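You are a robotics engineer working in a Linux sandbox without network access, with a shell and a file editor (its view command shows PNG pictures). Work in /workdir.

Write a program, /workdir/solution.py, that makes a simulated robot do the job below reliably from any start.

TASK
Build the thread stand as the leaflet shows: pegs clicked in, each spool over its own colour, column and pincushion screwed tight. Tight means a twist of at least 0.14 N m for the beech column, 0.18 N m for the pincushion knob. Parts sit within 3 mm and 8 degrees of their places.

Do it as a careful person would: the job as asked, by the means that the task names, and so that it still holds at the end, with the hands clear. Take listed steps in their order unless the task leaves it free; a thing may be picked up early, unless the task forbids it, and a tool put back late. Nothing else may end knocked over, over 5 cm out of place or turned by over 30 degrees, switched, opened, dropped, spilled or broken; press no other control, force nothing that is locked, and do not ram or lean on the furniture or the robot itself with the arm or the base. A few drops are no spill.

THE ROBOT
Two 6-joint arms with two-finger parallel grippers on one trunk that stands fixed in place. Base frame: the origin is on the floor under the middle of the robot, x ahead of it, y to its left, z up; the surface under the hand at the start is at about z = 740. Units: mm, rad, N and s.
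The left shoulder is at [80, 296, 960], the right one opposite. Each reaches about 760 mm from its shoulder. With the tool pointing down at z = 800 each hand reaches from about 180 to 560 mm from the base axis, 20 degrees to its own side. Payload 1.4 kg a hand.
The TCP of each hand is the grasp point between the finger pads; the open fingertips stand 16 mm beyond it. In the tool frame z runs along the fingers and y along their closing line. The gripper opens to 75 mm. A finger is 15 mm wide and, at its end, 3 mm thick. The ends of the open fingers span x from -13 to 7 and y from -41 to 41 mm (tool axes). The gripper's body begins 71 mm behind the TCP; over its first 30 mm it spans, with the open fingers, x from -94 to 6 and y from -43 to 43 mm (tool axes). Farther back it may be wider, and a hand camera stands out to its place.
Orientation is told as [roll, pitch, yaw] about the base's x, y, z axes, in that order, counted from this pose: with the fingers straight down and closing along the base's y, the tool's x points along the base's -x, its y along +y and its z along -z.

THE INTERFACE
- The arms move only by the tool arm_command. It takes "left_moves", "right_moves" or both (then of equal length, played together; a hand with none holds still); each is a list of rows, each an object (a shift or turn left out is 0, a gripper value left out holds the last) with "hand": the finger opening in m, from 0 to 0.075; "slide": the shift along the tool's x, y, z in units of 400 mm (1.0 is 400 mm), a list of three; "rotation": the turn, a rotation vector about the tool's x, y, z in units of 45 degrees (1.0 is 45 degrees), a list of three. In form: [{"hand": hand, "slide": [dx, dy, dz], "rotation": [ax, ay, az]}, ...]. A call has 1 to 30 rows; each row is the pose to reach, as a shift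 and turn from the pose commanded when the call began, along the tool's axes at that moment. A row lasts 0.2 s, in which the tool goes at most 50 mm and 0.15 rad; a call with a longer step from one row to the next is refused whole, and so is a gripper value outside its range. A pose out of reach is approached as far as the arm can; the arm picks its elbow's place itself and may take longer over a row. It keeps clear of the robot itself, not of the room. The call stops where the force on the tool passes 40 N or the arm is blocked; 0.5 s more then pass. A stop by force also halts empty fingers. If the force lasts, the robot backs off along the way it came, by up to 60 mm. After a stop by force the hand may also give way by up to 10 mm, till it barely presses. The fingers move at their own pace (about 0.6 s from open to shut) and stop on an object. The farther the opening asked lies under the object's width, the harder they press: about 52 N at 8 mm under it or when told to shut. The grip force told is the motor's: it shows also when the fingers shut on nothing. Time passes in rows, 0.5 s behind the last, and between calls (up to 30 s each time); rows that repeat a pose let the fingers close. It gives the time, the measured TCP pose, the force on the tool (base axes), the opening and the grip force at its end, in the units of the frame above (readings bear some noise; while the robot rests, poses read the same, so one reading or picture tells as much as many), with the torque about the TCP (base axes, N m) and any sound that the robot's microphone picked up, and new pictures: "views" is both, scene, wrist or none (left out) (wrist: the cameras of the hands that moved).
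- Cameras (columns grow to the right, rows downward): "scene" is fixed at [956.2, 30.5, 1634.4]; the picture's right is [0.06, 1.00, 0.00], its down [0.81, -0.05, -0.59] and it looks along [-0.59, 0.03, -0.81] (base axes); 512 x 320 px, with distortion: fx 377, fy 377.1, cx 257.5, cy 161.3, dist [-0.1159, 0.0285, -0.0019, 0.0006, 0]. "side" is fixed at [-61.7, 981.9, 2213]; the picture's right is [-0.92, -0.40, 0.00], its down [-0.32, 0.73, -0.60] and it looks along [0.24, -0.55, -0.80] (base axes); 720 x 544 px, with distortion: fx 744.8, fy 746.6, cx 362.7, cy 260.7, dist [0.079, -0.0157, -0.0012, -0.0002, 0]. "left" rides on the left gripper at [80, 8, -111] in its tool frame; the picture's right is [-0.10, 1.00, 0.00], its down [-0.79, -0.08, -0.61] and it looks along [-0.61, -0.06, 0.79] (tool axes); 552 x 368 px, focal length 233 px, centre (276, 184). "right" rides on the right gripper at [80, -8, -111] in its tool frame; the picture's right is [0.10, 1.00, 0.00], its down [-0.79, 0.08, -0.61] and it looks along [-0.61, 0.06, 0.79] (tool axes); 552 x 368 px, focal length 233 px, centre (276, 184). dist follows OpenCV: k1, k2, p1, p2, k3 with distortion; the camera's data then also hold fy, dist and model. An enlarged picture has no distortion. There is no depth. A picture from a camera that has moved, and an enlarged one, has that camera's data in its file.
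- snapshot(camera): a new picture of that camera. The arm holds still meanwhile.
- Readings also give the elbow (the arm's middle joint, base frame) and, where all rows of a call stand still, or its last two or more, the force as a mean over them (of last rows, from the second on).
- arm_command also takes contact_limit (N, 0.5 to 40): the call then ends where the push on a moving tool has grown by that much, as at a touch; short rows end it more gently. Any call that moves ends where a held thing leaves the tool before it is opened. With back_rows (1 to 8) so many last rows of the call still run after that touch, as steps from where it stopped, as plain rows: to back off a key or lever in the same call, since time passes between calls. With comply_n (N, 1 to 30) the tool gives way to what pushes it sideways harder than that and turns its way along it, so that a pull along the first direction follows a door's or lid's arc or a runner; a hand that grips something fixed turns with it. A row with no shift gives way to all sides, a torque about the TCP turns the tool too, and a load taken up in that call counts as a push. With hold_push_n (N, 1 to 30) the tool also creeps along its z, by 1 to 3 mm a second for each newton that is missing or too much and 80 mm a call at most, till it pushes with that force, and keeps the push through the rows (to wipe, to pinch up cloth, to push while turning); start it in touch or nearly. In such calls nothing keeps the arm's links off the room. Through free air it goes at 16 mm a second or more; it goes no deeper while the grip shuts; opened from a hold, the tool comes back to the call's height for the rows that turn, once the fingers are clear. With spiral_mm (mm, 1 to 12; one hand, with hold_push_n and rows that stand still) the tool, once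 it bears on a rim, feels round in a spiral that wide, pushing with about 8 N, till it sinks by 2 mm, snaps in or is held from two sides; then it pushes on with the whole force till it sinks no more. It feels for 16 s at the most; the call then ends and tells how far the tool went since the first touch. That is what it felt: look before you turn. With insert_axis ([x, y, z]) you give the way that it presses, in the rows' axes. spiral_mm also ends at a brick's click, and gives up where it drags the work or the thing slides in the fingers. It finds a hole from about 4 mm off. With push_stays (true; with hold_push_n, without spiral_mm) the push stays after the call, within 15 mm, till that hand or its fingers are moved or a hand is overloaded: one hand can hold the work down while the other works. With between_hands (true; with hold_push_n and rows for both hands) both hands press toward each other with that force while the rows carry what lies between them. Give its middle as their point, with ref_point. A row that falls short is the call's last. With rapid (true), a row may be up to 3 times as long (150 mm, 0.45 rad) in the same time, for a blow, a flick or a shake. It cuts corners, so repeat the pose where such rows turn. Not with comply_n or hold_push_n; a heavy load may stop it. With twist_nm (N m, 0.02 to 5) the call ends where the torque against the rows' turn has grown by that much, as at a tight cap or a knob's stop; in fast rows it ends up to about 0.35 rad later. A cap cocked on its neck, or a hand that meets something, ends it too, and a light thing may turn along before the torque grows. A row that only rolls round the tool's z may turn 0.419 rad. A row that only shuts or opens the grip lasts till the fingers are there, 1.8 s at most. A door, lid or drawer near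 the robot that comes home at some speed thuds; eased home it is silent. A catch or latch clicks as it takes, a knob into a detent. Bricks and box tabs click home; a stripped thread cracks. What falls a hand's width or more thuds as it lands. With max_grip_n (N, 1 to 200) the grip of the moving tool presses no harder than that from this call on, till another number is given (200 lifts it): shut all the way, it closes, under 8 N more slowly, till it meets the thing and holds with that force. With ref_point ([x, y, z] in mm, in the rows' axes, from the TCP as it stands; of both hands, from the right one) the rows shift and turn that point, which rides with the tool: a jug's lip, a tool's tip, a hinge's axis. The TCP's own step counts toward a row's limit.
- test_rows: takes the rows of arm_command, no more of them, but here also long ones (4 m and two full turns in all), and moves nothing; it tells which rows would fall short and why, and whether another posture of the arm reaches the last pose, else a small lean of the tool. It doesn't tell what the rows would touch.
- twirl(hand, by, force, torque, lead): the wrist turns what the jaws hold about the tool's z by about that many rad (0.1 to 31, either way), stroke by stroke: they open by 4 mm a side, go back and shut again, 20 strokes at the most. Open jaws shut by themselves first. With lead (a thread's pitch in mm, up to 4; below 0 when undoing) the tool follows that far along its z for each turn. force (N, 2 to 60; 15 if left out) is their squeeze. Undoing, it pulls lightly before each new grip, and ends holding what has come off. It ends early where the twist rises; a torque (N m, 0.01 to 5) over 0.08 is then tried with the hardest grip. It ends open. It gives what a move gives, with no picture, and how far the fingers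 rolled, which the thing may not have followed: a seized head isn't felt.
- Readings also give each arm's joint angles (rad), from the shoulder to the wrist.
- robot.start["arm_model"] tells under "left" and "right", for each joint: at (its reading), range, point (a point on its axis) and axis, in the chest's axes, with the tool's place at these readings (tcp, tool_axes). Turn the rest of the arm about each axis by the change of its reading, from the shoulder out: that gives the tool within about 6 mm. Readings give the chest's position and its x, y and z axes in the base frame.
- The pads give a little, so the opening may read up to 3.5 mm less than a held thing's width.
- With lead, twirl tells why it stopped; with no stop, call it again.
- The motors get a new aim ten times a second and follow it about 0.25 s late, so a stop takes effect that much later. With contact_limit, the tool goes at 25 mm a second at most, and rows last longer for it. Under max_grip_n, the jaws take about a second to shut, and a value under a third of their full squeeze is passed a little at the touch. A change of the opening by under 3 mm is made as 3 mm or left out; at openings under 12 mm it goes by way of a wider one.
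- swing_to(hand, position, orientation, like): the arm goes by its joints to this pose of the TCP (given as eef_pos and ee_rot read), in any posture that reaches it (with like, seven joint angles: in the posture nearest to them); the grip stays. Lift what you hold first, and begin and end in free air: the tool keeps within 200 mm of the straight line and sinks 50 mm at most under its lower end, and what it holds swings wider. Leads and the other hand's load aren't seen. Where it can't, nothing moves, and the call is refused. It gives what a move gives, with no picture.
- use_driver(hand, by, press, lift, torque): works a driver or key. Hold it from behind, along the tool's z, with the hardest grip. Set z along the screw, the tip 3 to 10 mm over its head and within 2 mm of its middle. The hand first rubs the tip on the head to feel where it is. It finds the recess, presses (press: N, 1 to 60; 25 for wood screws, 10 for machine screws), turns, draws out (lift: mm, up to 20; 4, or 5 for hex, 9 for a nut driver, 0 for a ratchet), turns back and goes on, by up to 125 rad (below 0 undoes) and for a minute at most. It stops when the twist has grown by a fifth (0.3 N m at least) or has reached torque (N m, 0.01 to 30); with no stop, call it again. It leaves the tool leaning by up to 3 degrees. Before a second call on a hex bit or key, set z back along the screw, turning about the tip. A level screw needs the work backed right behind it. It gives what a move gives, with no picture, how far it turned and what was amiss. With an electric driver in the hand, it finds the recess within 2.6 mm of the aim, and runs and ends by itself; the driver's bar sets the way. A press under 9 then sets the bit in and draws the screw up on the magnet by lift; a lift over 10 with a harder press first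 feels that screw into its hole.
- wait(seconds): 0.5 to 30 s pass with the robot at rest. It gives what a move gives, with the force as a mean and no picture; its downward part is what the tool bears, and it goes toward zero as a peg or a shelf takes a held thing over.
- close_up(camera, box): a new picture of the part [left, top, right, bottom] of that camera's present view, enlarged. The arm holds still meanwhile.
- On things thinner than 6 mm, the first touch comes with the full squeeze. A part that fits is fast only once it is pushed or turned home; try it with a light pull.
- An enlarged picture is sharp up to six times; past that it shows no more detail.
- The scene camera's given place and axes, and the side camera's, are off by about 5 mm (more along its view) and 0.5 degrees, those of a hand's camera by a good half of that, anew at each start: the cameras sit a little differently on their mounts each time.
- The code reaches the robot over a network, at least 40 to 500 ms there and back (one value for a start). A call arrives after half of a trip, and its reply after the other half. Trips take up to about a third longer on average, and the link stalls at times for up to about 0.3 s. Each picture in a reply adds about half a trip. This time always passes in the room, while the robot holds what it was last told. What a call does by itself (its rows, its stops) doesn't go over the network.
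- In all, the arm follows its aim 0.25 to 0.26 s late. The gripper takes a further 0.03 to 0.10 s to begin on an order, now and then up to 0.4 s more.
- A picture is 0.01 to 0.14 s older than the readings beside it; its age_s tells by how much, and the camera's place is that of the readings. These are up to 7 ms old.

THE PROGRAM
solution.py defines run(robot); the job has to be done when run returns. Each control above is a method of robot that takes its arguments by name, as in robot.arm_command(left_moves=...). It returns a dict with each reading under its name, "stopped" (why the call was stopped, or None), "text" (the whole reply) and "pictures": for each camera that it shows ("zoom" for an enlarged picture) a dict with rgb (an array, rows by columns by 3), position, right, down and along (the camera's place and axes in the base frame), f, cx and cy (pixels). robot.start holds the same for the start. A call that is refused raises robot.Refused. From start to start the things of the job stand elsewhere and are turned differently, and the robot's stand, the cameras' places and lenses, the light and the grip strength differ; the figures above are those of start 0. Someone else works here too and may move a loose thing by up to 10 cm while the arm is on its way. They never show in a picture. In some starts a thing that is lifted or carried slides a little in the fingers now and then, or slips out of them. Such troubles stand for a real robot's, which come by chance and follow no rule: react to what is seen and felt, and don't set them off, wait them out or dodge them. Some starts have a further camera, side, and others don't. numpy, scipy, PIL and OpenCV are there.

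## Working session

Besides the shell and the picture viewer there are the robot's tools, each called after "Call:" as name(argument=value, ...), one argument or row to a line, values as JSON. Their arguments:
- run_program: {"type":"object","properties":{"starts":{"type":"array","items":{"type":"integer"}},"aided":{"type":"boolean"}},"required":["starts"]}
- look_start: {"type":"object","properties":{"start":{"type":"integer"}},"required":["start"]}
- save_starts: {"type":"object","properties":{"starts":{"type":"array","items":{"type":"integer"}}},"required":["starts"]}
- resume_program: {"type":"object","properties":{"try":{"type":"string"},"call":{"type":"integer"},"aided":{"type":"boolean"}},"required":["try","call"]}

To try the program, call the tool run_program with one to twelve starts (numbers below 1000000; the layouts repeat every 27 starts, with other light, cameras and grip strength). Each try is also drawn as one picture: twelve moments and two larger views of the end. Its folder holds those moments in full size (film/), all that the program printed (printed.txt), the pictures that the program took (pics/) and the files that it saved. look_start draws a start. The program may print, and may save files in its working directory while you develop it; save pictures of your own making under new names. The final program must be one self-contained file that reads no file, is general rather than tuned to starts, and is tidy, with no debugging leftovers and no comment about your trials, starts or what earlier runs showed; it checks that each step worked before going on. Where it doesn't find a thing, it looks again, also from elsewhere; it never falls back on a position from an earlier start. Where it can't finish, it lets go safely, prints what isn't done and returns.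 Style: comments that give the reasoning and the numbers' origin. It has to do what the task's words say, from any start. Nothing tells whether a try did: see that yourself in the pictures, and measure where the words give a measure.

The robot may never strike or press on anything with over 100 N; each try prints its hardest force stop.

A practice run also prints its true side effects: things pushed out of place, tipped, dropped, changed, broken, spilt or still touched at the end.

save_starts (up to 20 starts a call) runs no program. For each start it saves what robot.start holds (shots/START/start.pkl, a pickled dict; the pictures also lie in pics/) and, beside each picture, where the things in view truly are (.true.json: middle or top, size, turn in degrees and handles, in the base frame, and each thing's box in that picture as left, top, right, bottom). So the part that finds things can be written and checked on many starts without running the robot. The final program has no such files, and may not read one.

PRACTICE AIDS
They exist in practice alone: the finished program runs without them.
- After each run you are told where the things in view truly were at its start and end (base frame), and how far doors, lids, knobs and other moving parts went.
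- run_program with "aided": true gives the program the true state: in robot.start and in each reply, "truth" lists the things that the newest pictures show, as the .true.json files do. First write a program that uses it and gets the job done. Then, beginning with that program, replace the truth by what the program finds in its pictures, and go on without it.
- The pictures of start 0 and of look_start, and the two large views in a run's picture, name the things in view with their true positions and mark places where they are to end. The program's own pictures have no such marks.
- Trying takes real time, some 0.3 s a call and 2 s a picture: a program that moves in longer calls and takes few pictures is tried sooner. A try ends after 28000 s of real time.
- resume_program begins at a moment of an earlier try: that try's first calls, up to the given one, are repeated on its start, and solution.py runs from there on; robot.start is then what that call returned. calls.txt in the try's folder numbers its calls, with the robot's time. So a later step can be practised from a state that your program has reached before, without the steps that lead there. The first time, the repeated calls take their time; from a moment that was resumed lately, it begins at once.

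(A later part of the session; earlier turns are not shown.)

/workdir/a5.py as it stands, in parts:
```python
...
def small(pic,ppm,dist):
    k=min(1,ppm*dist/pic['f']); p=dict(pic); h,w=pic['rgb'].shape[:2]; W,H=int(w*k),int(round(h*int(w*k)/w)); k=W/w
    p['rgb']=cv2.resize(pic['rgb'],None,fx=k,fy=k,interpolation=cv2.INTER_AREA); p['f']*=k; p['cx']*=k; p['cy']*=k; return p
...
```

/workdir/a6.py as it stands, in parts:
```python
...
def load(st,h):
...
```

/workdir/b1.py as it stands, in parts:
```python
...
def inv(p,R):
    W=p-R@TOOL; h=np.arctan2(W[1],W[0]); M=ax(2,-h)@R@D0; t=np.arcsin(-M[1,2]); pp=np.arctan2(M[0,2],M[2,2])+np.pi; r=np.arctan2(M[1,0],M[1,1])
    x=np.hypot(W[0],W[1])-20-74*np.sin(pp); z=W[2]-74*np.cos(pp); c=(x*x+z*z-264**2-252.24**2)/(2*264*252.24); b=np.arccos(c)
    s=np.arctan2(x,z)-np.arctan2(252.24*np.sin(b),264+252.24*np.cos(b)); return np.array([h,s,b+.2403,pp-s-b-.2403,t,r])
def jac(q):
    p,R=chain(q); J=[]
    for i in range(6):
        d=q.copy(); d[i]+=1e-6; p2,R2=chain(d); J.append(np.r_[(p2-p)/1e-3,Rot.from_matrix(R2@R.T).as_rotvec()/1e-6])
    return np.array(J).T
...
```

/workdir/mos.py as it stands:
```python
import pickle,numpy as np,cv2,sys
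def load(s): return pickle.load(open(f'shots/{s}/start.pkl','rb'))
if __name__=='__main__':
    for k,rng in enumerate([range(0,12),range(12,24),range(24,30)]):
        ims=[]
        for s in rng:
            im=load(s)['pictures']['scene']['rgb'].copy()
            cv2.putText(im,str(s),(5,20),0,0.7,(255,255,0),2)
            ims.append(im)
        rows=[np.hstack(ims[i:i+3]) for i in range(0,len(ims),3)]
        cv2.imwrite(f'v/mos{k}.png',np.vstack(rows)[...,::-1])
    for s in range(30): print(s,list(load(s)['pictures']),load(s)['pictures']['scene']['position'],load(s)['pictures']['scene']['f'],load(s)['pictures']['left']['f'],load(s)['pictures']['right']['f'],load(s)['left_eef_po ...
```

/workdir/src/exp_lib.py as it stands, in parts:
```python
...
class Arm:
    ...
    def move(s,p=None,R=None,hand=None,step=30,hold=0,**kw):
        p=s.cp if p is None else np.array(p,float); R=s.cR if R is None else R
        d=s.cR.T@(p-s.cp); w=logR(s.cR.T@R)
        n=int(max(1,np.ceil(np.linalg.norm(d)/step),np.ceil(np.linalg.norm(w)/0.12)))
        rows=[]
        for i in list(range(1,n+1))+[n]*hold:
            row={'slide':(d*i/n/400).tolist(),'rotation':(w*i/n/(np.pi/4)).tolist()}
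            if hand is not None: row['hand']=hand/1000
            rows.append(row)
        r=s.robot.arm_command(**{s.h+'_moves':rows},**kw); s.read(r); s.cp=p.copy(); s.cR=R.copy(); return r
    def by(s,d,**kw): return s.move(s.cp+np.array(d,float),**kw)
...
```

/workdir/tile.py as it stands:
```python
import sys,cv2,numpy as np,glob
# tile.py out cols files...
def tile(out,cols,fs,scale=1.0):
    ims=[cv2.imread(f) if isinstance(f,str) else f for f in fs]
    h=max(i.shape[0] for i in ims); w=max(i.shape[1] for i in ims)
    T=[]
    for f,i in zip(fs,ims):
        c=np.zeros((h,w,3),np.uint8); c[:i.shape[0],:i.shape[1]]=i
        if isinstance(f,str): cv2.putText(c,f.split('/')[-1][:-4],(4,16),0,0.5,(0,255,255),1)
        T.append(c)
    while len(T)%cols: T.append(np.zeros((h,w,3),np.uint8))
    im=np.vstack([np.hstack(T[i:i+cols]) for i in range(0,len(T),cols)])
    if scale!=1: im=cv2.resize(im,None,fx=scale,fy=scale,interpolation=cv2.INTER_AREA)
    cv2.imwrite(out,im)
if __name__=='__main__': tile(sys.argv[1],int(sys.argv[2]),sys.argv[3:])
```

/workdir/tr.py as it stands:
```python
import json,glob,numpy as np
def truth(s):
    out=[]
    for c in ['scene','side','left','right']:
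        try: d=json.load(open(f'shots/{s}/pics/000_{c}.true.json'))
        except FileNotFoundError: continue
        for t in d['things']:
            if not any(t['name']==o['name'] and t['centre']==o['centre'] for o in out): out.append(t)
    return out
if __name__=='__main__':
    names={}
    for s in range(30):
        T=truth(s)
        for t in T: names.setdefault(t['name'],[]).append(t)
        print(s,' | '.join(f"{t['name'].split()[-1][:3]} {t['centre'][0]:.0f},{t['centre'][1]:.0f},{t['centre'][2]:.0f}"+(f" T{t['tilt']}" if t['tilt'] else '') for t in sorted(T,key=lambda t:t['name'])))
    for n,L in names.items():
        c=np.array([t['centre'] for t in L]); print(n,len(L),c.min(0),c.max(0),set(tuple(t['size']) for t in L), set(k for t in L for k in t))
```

```bash
cd /workdir && sed -n '1,20p' b1.py > b2.py && cat >> b2.py <<'EOF'
for s in (12,19):
    D=pickle.load(open(f'runs/009_start{s}/log.pkl','rb'))
    for h,sy in (('left',300),('right',-300)):
        o=np.array([60,sy,960]); 
        for mode in ('F','FM'):
          X=[];Y=[]
          for l in D['log']:
            if l['h']!=h: continue
            q=inv(l['p']-o,l['R']); c=inv(l['cp']-o,l['cR']); J=jac(q); d=c-q
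            A=np.linalg.inv(J.T)*d[None,:]
            X.append(A if mode=='FM' else A[:3]); Y.append(np.r_[l['F'],l['M']] if mode=='FM' else l['F'])
          X=np.array(X);Y=np.array(Y); w=np.array([1,1,1,10,10,10])[:Y.shape[1]]
          k=np.linalg.lstsq((X*w[:,None]).reshape(-1,6),(Y*w).ravel(),rcond=None)[0]; print(s,h,mode,k,'res',(Y-X@k).std(0),'of',Y.std(0))
EOF
python3 b2.py
```

```text
12 left F [-23.207 -56.294 -30.337  -3.36  -43.505  -4.078] res [2.444 0.964 1.44 ] of [9.198 4.428 2.369]
12 left FM [ -8.248  -6.452 -13.886   5.055  -6.887  -5.005] res [7.396 3.538 2.003 0.176 0.357 0.05 ] of [9.198 4.428 2.369 0.118 0.146 0.104]
12 right F [-43.175 -46.474 -46.706  -7.509   9.325  -5.823] res [1.623 1.074 0.692] of [6.241 3.85  2.093]
12 right FM [-10.309  -4.995 -11.306  -0.853  -3.841  -5.135] res [5.262 3.194 1.813 0.154 0.226 0.052] of [6.241 3.85  2.093 0.115 0.111 0.112]
19 left F [-46.083 -50.881 -21.907  -3.302  -7.716  -4.759] res [3.682 1.403 1.579] of [10.021  5.568  2.878]
19 left FM [-14.114  -5.861  -6.14    0.822  -4.693  -5.351] res [8.569 4.64  2.473 0.205 0.357 0.051] of [10.021  5.568  2.878  0.107  0.119  0.106]
19 right F [-50.042 -40.968 -51.482 -10.554  24.54   -3.001] res [2.424 1.288 0.883] of [8.97  4.15  2.014]
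19 right FM [-15.455  -3.689 -12.529  -0.439  -3.371  -5.669] res [7.561 3.55  1.671 0.143 0.306 0.048] of [8.97  4.15  2.014 0.111 0.123 0.109]
```

```bash
cd /workdir && python3 tile.py v/a.png 3 shots/{0,3,10,15,17,20}/pics/000_right.png && python3 -c "
from mos import load
import numpy as np
S=load(0); print(S.keys()); print(S['arm_model']['left']['range'], S['arm_model']['right']['range']); print(S['text'][:1500] if 'text' in S else '')"
```

```text
dict_keys(['stopped', 'text', 'clock', 'left_eef_pos', 'left_ee_rot', 'left_force', 'left_moment', 'left_width', 'left_grip_force', 'left_joint angles', 'left_elbow', 'right_eef_pos', 'right_ee_rot', 'right_force', 'right_moment', 'right_width', 'right_grip_force', 'right_joint angles', 'right_elbow', 'chest position', 'chest axes', 'pictures', 'arm_model'])
[[-2.58309, 3.01942], [-1.53589, 2.05949], [0.0, 0.0], [0.03491, 3.05433], [-1.53589, 1.53589], [0.03491, 3.10669], [-2.05949, 2.05949]] [[-2.58309, 3.01942], [-1.53589, 2.05949], [0.0, 0.0], [0.03491, 3.05433], [-1.53589, 1.53589], [0.03491, 3.10669], [-2.05949, 2.05949]]
clock: 0.0
left_eef_pos: [310.2, 241.9, 982.9]
left_ee_rot: [-0.003, 0.009, -0.005]
left_force: [-1.6, 0.4, -0.4]
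left_moment: [-0.03, -0.03, -0.02]
left_width: 75.0
left_grip_force: 0.1
left_joint angles: [0.194, 0.112, 0.0, 1.696, 1.34, 1.566, 0.188]
left_elbow: [109.0, 289.9, 1222.1]
right_eef_pos: [284.7, -418.6, 959.6]
right_ee_rot: [0.01, 0.033, -0.016]
right_force: [0.2, 1.1, 0.1]
right_moment: [0.01, 0.0, 0.02]
right_width: 75.0
right_grip_force: 0.0
right_joint angles: [-0.417, 0.117, 0.0, 1.789, 1.269, 1.574, -0.401]
right_elbow: [106.9, -320.9, 1222.1]
chest position: [-0.1, 0.1, 959.9]
chest axes: [[1.0, 0.0004, 0.0], [-0.0004, 1.0, 0.0], [0.0, 0.0, 1.0]]
```

View /workdir/v/a.png

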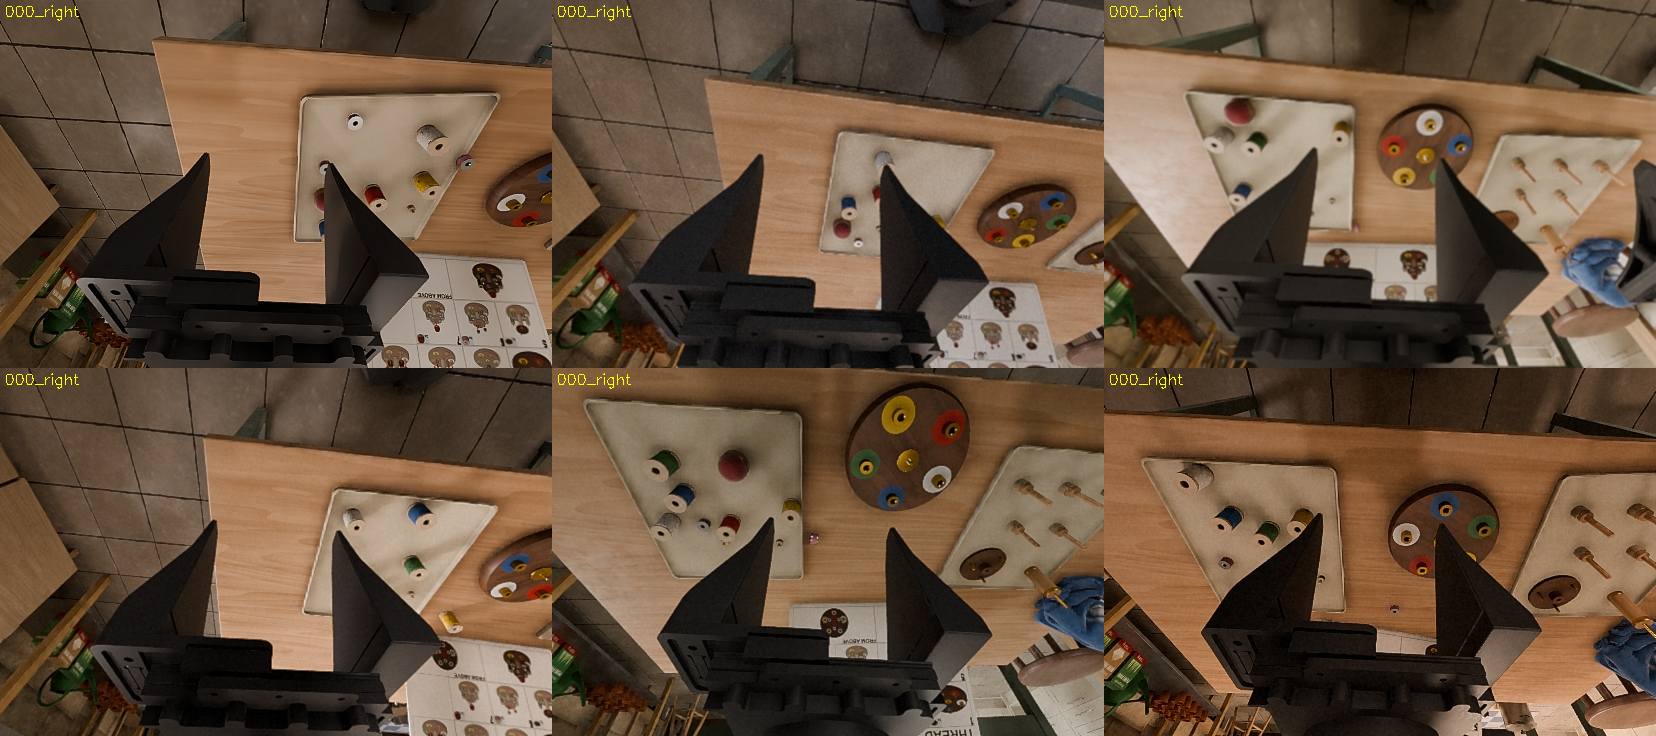

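```bash
cd /workdir
cat > src/p1_geometry.py <<'EOF'
"""Builds the thread stand in the leaflet's order: column, pegs, spools, shelf, bobbins, pincushion.

The arms are soft and their readings lie centimetres off, so everything rests on the hand cameras.
Models of the parts are fitted to the edges in the pictures. Each such sighting both places the part
and corrects a model of the arm's errors. A part is always measured in the fingers and its seat in
the same view before it goes on, and is looked at again afterwards.

Units are mm, rad, N and N m. A pose is a 4 x 4 matrix; most functions also take stacks of them.
"""
import cv2
import numpy as np
from scipy.optimize import linear_sum_assignment
from scipy.spatial import ConvexHull
from scipy.spatial.transform import Rotation

X, Y, Z = np.eye(3)
inv = np.linalg.inv
norm = np.linalg.norm


class Setback(Exception):
    """A step did not work out; the caller may look again and try anew."""


# ---------------------------------------------------------------------------------------- poses

def shift(vector):
    vector = np.asarray(vector, float)
    pose = np.tile(np.eye(4), vector.shape[:-1] + (1, 1))
    pose[..., :3, 3] = vector
    return pose


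def turn(vector):
    """The pose that turns by a rotation vector."""
    vector = np.asarray(vector, float)
    pose = shift(0 * vector)
    matrices = Rotation.from_rotvec(vector.reshape(-1, 3)).as_matrix()
    pose[..., :3, :3] = matrices.reshape(vector.shape + (3,))
    return pose


def about(axis, angle):
    return turn(np.multiply.outer(angle, axis))


def carry(pose, points):
    return points @ np.swapaxes(pose[..., :3, :3], -1, -2) + pose[..., None, :3, 3]


def difference(pose, origin):
    """The shift and the rotation vector, in the outer axes, that lead from origin to pose."""
    matrices = pose[..., :3, :3] @ np.swapaxes(origin[..., :3, :3], -1, -2)
    vectors = Rotation.from_matrix(matrices.reshape(-1, 3, 3)).as_rotvec()
    return np.concatenate([(pose - origin)[..., :3, 3], vectors.reshape(matrices.shape[:-1])], -1)


def displaced(pose, step):
    """The inverse of difference."""
    moved = turn(step[..., 3:]) @ pose
    moved[..., :3, 3] = pose[..., :3, 3] + step[..., :3]
    return moved


def tilt_of(pose):
    return np.arccos(np.clip(pose[..., 2, 2], -1, 1))


def yaw_of(pose):
    return np.arctan2(pose[..., 1, 0] - pose[..., 0, 1], pose[..., 0, 0] + pose[..., 1, 1])


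def grid(*axes):
    """All combinations of the values on the axes, one to a row."""
    return np.stack(np.meshgrid(*axes, indexing="ij"), -1).reshape(-1, len(axes)).astype(float)


def span(half, step):
    return step * np.arange(-round(half / step), round(half / step) + 1)


def circle(radius, count):
    angles = np.arange(count) * 2 * np.pi / count
    return radius * np.c_[np.cos(angles), np.sin(angles)]


# ---------------------------------------------------------------------------------------- the arm's chain
# The lengths and limits are those of robot.start["arm_model"], put in closed form so that thousands
# of hand poses can be weighed at once. The joints are heading, shoulder, elbow, wrist pitch, wrist
# yaw and roll; the first four move the wrist in one upright plane.

HEADING, SHOULDER, ELBOW, PITCH, YAW, ROLL = range(6)
MOUNT = np.array([60.0, 300.0, 0.0])             # the left heading axis, from the chest
SHOULDER_OUT, UPPER_ARM, FOREARM, WRIST = 20.0, 264.0, 252.24, 74.0
STRAIGHT = 0.2403                                # the elbow's reading when it is stretched
FLANGE_TO_TCP = shift([44.0, 0.0, 166.33])
DOWN = np.diag([-1.0, 1.0, -1.0, 1.0])           # the tool at roll, pitch and yaw 0
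# The joints' ranges less 0.1 rad, which the commands need to lead the joints by. The elbow keeps
# further from stretched, where it could no longer move the hand outward.
LOWEST = np.array([-1.7, -1.43, STRAIGHT + 0.25, -1.43, -1.43, -1.95])
HIGHEST = np.array([1.7, 1.95, 2.9, 1.43, 1.43, 1.95])


def unfold(q):
    """Joint angles -> heading, the wrist's reach and height, the hand's pitch, wrist yaw, roll."""
    heading, shoulder, elbow, pitch, yaw, roll = np.moveaxis(q, -1, 0)
    forearm = shoulder + elbow - STRAIGHT
    reach = UPPER_ARM * np.sin(shoulder) + FOREARM * np.sin(forearm)
    height = UPPER_ARM * np.cos(shoulder) + FOREARM * np.cos(forearm)
    return np.stack([heading, reach, height, shoulder + elbow + pitch - np.pi, yaw, roll], -1)


def fold(unfolded, least_bend=0.0):
    """The inverse of unfold. A wrist that is too far out keeps its height and is drawn in."""
    heading, reach, height, hand, yaw, roll = np.moveaxis(unfolded, -1, 0)
    squares, product = UPPER_ARM ** 2 + FOREARM ** 2, 2 * UPPER_ARM * FOREARM
    reach = np.minimum(reach, np.sqrt(np.maximum(squares + product * np.cos(least_bend) - height ** 2, 0)))
    bend = np.arccos(np.clip((reach ** 2 + height ** 2 - squares) / product, -1, 1))
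    shoulder = np.arctan2(reach, height) - np.arctan2(FOREARM * np.sin(bend), UPPER_ARM + FOREARM * np.cos(bend))
    elbow = bend + STRAIGHT
    return np.stack([heading, shoulder, elbow, hand + np.pi - shoulder - elbow, yaw, roll], -1)


def chain(q):
    """The tool's pose, from the arm's mount, if the arm were as its drawing says."""
    heading, reach, height, hand, yaw, roll = np.moveaxis(unfold(q), -1, 0)
    wrist = shift(np.stack([SHOULDER_OUT + reach, 0 * reach, height], -1))
    return (about(Z, heading) @ wrist @ about(Y, hand) @ shift(-WRIST * Z)
            @ about(X, yaw) @ about(Z, roll) @ DOWN @ FLANGE_TO_TCP)


def unchain(pose):
    """The inverse of chain. A pose out of reach gives a stretched elbow."""
    flange = pose @ inv(FLANGE_TO_TCP) @ DOWN
    heading = np.arctan2(flange[..., 1, 3], flange[..., 0, 3])
    flange = about(Z, -heading) @ flange
    hand = np.arctan2(flange[..., 0, 2], flange[..., 2, 2])
    return fold(np.stack([heading,
                          flange[..., 0, 3] - SHOULDER_OUT + WRIST * np.sin(hand),
                          flange[..., 2, 3] + WRIST * np.cos(hand),
                          hand,
                          np.arcsin(np.clip(-flange[..., 1, 2], -1, 1)),
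                          np.arctan2(flange[..., 1, 0], flange[..., 1, 1])], -1))


def jacobian(q):
    return difference(chain(q + 1e-5 * np.eye(6)), chain(q)).T / 1e-5


def leeway(q):
    """How far the joint nearest to a limit is from it; below 0 the pose can't be held."""
    return np.minimum(q - LOWEST, HIGHEST - q).min(-1)


def hand_turn(yaw, lean):
    """The hand pointing down, its fingers leaning away from its camera, turned by yaw."""
    return about(Z, yaw) @ about(Y, -np.asarray(lean)) @ DOWN
EOF
cat > src/p2_arm.py <<'EOF'


# ---------------------------------------------------------------------------------------- calibration

class Calibration:
    """A Kalman filter over the errors of both arms and the places of the things that stand upright.

    A thing stays put and level while a camera moves round it; that is all the filter goes by.
    """

    OFFSET, PLAY, SAG = slice(0, 6), slice(6, 12), slice(12, 15)
    MOUNT_SHIFT, MOUNT_TURN, CAMERA_SHIFT, CAMERA_TURN = (slice(i, i + 3) for i in (15, 18, 21, 24))
    # The spreads cover the errors that the robot's description owns up to: 2 to 6 degrees at the
    # hand, and about 3 mm and 0.3 degrees at its camera's mount.
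    SPREAD = np.repeat([0.05, 0.002, 0.015, 10.0, 0.025, 2.5, 0.005], [6, 6, 3, 3, 3, 3, 3])
    # What the model leaves unexplained in one sighting (mm and rad).
    UNEXPLAINED = np.diag(np.repeat([0.5, 0.002], 3) ** 2)

    def __init__(self):
        self.state = np.zeros(0)
        self.covariance = np.zeros((0, 0))

    def enrol(self, values, spreads):
        """Adds unknowns and returns their indices."""
        slots = len(self.state) + np.arange(len(values))
        self.state = np.r_[self.state, values]
        self.covariance = np.pad(self.covariance, (0, len(values)))
        self.loosen(slots, spreads)
        return slots

    def loosen(self, slots, spreads):
        self.covariance[slots, slots] += np.square(spreads)

    def update(self, slots, misfit, noise, gate=30.0):
        """Makes misfit(state[slots]) small. Returns False, and changes nothing, if it is past belief."""
        state = self.state
        for _ in range(3):
            values = misfit(state[slots] + np.vstack([0 * slots, 1e-5 * np.eye(len(slots))]))
            slope = (values[1:] - values[0]).T / 1e-5
            surprise = slope @ (state - self.state)[slots] - values[0]
            cross = self.covariance[:, slots] @ slope.T
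            weight = inv(slope @ cross[slots] + noise)
            state = self.state + cross @ weight @ surprise
        if surprise @ weight @ surprise > gate:
            return False
        self.state = state
        self.covariance -= cross @ weight @ cross.T
        self.covariance = (self.covariance + self.covariance.T) / 2
        return True


# ---------------------------------------------------------------------------------------- the arms

class Arm:
    """One arm, steered joint by joint.

    Friction makes each joint trail its command by a nearly constant angle, a centimetre or more at the
    hand. So each command leads the wanted angle by that lag, which is learnt from move to move, and a
    joint that is to stay gets a command in the middle of its dead band.
    """

    LAG = np.array([0.011, 0.033, 0.027, 0.026, 0.020, 0.019])   # read off free moves
    PLAY = 0.002                                                 # travel that takes up a gear's play
    STIFFNESS = np.array([80.0, 80.0, 80.0, 10.0, 10.0, 5.5])    # N m / rad, from pressing on the table
    WIDEST = 75.0

    def __init__(self, robot, side, calibration):
        self.robot, self.side, self.calibration = robot, side, calibration
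        self.sign = 1.0 if side == "left" else -1.0
        self.mount = shift(np.round(robot.start["chest position"]) + MOUNT * [1, self.sign, 1])
        self.slots = calibration.enrol(0 * Calibration.SPREAD, Calibration.SPREAD)
        self.lead, self.trail = self.LAG.copy(), -self.LAG
        self.slack = np.zeros(6)
        self.read(robot.start)
        self.command = None                  # in joint angles; None while it isn't known
        self.held, self.grasp = None, None   # the thing in the fingers and its pose in the tool's axes
        self.heard = ""
        picture = robot.start["pictures"][side]
        camera = shift(picture["position"])
        axes = np.transpose([picture[name] for name in ("right", "down", "along")])
        camera[:3, :3] = Rotation.from_matrix(axes).as_matrix()
        self.lens = inv(self.mount @ chain(self.q)) @ camera
        self.focal, self.centre = picture["f"], np.array([picture["cx"], picture["cy"]])
        self.size = np.array(np.shape(picture["rgb"])[1::-1])

    def read(self, reply):
        """Takes the joint angles from a reply. They come in steps of 0.1 degree; the pose refines them."""
        raw = reply[self.side + "_joint angles"]
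        q = np.array([-self.sign * raw[0], raw[1], raw[3], raw[4],
                      self.sign * (raw[5] - np.pi / 2), self.sign * raw[6]])
        told = shift(reply[self.side + "_eef_pos"])
        told[:3, :3] = Rotation.from_euler("xyz", reply[self.side + "_ee_rot"]).as_matrix()
        weights = 1 / np.repeat([0.1, 0.0004], 3)
        slope = jacobian(q) * weights[:, None]
        error = difference(told @ DOWN, self.mount @ chain(q)) * weights
        self.q = q + np.linalg.solve(slope.T @ slope + np.eye(6) / 0.001 ** 2, slope.T @ error)
        self.opening = reply[self.side + "_width"]
        self.force = np.array(reply[self.side + "_force"])
        self.moment = np.array(reply[self.side + "_moment"])

    # ---- where the hand truly is

    def slack_at(self, q):
        return np.clip(self.slack + (q - self.q) / self.PLAY, -1, 1)

    @staticmethod
    def true_angles(errors, q, slack):
        """The links' angles: the motors' with their offsets, the gears' play and the sag under weight."""
        unfolded = unfold(q)
        hand = -130 * np.sin(unfolded[..., 3])          # the hand's weight acts about 130 mm below the wrist
        whole = unfolded[..., 1] + hand
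        levers = np.stack([whole, whole - UPPER_ARM * np.sin(q[..., SHOULDER]), hand], -1) / 400
        angles = q + errors[..., Calibration.OFFSET] + errors[..., Calibration.PLAY] * slack
        angles[..., SHOULDER:YAW] += errors[..., Calibration.SAG] * levers
        return angles

    def true_mount(self, errors):
        return self.mount @ shift(errors[..., Calibration.MOUNT_SHIFT]) @ turn(errors[..., Calibration.MOUNT_TURN])

    def true_lens(self, errors):
        return shift(errors[..., Calibration.CAMERA_SHIFT]) @ self.lens @ turn(errors[..., Calibration.CAMERA_TURN])

    def true_tool(self, errors, q, slack):
        return self.true_mount(errors) @ chain(self.true_angles(errors, q, slack))

    @property
    def errors(self):
        return self.calibration.state[self.slots]

    def tool(self, q=None):
        q = self.q if q is None else q
        return self.true_tool(self.errors, q, self.slack_at(q))

    def joints(self, pose):
        """The readings at which the tool truly has this pose."""
        q = wanted = unchain(inv(self.true_mount(self.errors)) @ pose)
        for _ in range(4):
            q = q + wanted - self.true_angles(self.errors, q, self.slack_at(q))
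        return q

    def margin(self, pose):
        """The leeway at this pose; out of reach stays out of reach, whatever the elbow's offset."""
        bend = unchain(inv(self.true_mount(self.errors)) @ pose)[..., ELBOW] - LOWEST[ELBOW]
        return np.minimum(leeway(self.joints(pose)), bend)

    # ---- commands

    def resume(self):
        """Makes the command known again, at the start or after a stop, without moving the hand."""
        pose = self.mount @ chain(self.q)
        angles = Rotation.from_matrix((pose @ DOWN)[:3, :3]).as_euler("xyz")
        command = self.q
        self.read(self.robot.swing_to(hand=self.side, position=pose[:3, 3].tolist(), orientation=angles.tolist()))
        self.command = command

    def play(self, commands, opening=None):
        """Sends joint commands, a row each, split where a row would pass 50 mm or 0.15 rad."""
        if self.command is None:
            self.resume()
        rows = [self.command]
        for command in commands:
            step = difference(chain(command), chain(rows[-1]))
            count = int(max(norm(step[:3]) / 45, norm(step[3:]) / 0.135)) + 1
            rows.extend(np.linspace(rows[-1], command, count + 1)[1:])
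        for first in range(1, len(rows), 30):
            batch = np.array(rows[first:first + 30])
            steps = difference(inv(chain(self.command)) @ chain(batch), np.eye(4))
            moves = [{"slide": (step[:3] / 400).tolist(), "rotation": (step[3:] / (np.pi / 4)).tolist()}
                     for step in steps]
            if opening is not None:
                moves[0]["hand"] = min(opening, self.WIDEST) / 1000
            before = self.q
            reply = self.robot.arm_command(**{self.side + "_moves": moves})
            self.read(reply)
            self.slack = np.clip(self.slack + (self.q - before) / self.PLAY, -1, 1)
            self.heard += reply["text"]
            self.command = None if reply["stopped"] else batch[-1]
            if reply["stopped"]:
                raise Setback(f"the {self.side} arm was stopped: {reply['stopped']}")

    def glide(self, path, opening=None, push=None, free=True):
        """Follows joint angles, a row each, while pressing with the force push (a vector) if given.

        Only a move through free air tells the lags.
        """
        path = np.vstack([self.q, path])
        steps = np.diff(path, axis=0)
        sense = np.sign(steps) * (np.ptp(path, axis=0) > 0.001)
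        for row in range(1, len(sense)):
            sense[row] = np.where(abs(steps[row]) > 1e-5, sense[row], sense[row - 1])
        middle, half = (self.lead + self.trail) / 2, (self.lead - self.trail) / 2
        commands = np.vstack([path[0] + middle + 0.7 * half * sense[0], path[1:] + middle + half * sense])
        if push is not None:
            commands += [jacobian(q)[:3].T @ push / 1000 / self.STIFFNESS for q in path]
        self.play([*commands, *[commands[-1]] * 3], opening)       # the wrist takes a second to settle
        last_run = (np.cumprod(sense[::-1] == sense[-1], axis=0) * steps[::-1]).sum(0)
        self.slack = np.where(abs(last_run) > 0.01, sense[-1], self.slack)
        if free:
            lag = np.clip(self.command - self.q, -2 * self.LAG, 2 * self.LAG)
            self.lead += 0.6 * (lag - self.lead) * (last_run > 0.012)
            self.trail += 0.6 * (lag - self.trail) * (last_run < -0.012)

    def relax(self, opening=None):
        """Takes all load off the joints; then, if an opening is given, moves the fingers."""
        command = self.q + (self.lead + self.trail) / 2
        self.play([command] * 2)
        if opening is not None:
            self.play([command] * 5, opening)

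    def pace(self, corners, speed):
        """Rows along straight joint moves, speed mm apart at most and easing out at each corner."""
        rows, start = [], self.q
        for corner in corners:
            step = difference(chain(corner), chain(start))
            count = int(1.5 * max(norm(step[:3]), 320 * norm(step[3:])) / speed) + 2
            rows.extend(start + np.outer(ease(count), corner - start))
            start = corner
        return rows

    def line(self, pose, speed=10.0, **options):
        """Takes the tool straight to a pose with all joints."""
        start = self.tool()
        step = difference(pose, start)
        count = int(1.5 * max(norm(step[:3]), 320 * norm(step[3:])) / speed) + 2
        poses = displaced(start, np.outer(ease(count), step))
        unfolded = unfold(self.joints(poses))
        self.glide(fold(unfolded, least_bend=0.12), **options)

    def solve(self, point, target, free):
        """The angles that bring a point of the tool to a target, moving only the joints named free.

        Two joints can only see to x and y.
        """
        q, count = self.q.copy(), len(free)
        for _ in range(5):
            slope = (carry(chain(q + 1e-5 * np.eye(6)[free]), point[None]) - carry(chain(q), point[None]))[:, 0] / 1e-5
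            q[free] += np.linalg.solve(slope.T[:count], (target - carry(self.tool(q), point[None])[0])[:count])
        return q

    def trim(self, point, target, within=0.3):
        """Brings a point of the tool over a target with the wrist alone.

        The big joints stick and then jump by millimetres; the wrist's don't, and a few millimetres
        there tilt the hand by only a degree.
        """
        for _ in range(3):
            if norm((carry(self.tool(), point[None])[0] - target)[:2]) < within:
                break
            self.glide(self.pace([self.solve(point, target, [PITCH, YAW])], 4.0))


def ease(count):
    """Shares of a way for count rows, with a gentle start and end."""
    return (1 - np.cos(np.linspace(0, np.pi, count + 1)[1:])) / 2
EOF
python3 - <<'EOF'
import scipy,cv2,numpy; print(scipy.__version__,cv2.__version__,numpy.__version__)
EOF
python3 - <<'EOF'
import pickle,sys
sys.path.insert(0,'/workdir')
from tile import tile
import cv2
G=pickle.load(open('/workdir/runs/008_start12/log.pkl','rb'))
print(len(G),[ (g.get('name'),g['h']) for g in G])
tile('/workdir/v/a.png',3,[g['pic']['rgb'][...,::-1] for g in G])
EOF
```

```text
1.16.1 4.12.0 2.3.5
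12 [(None, 'right'), (None, 'right'), (None, 'right'), (None, 'right'), (None, 'left'), (None, 'left'), (None, 'left'), (None, 'left'), (None, 'hand'), (None, 'hand'), (None, 'hand'), (None, 'hand')]
```

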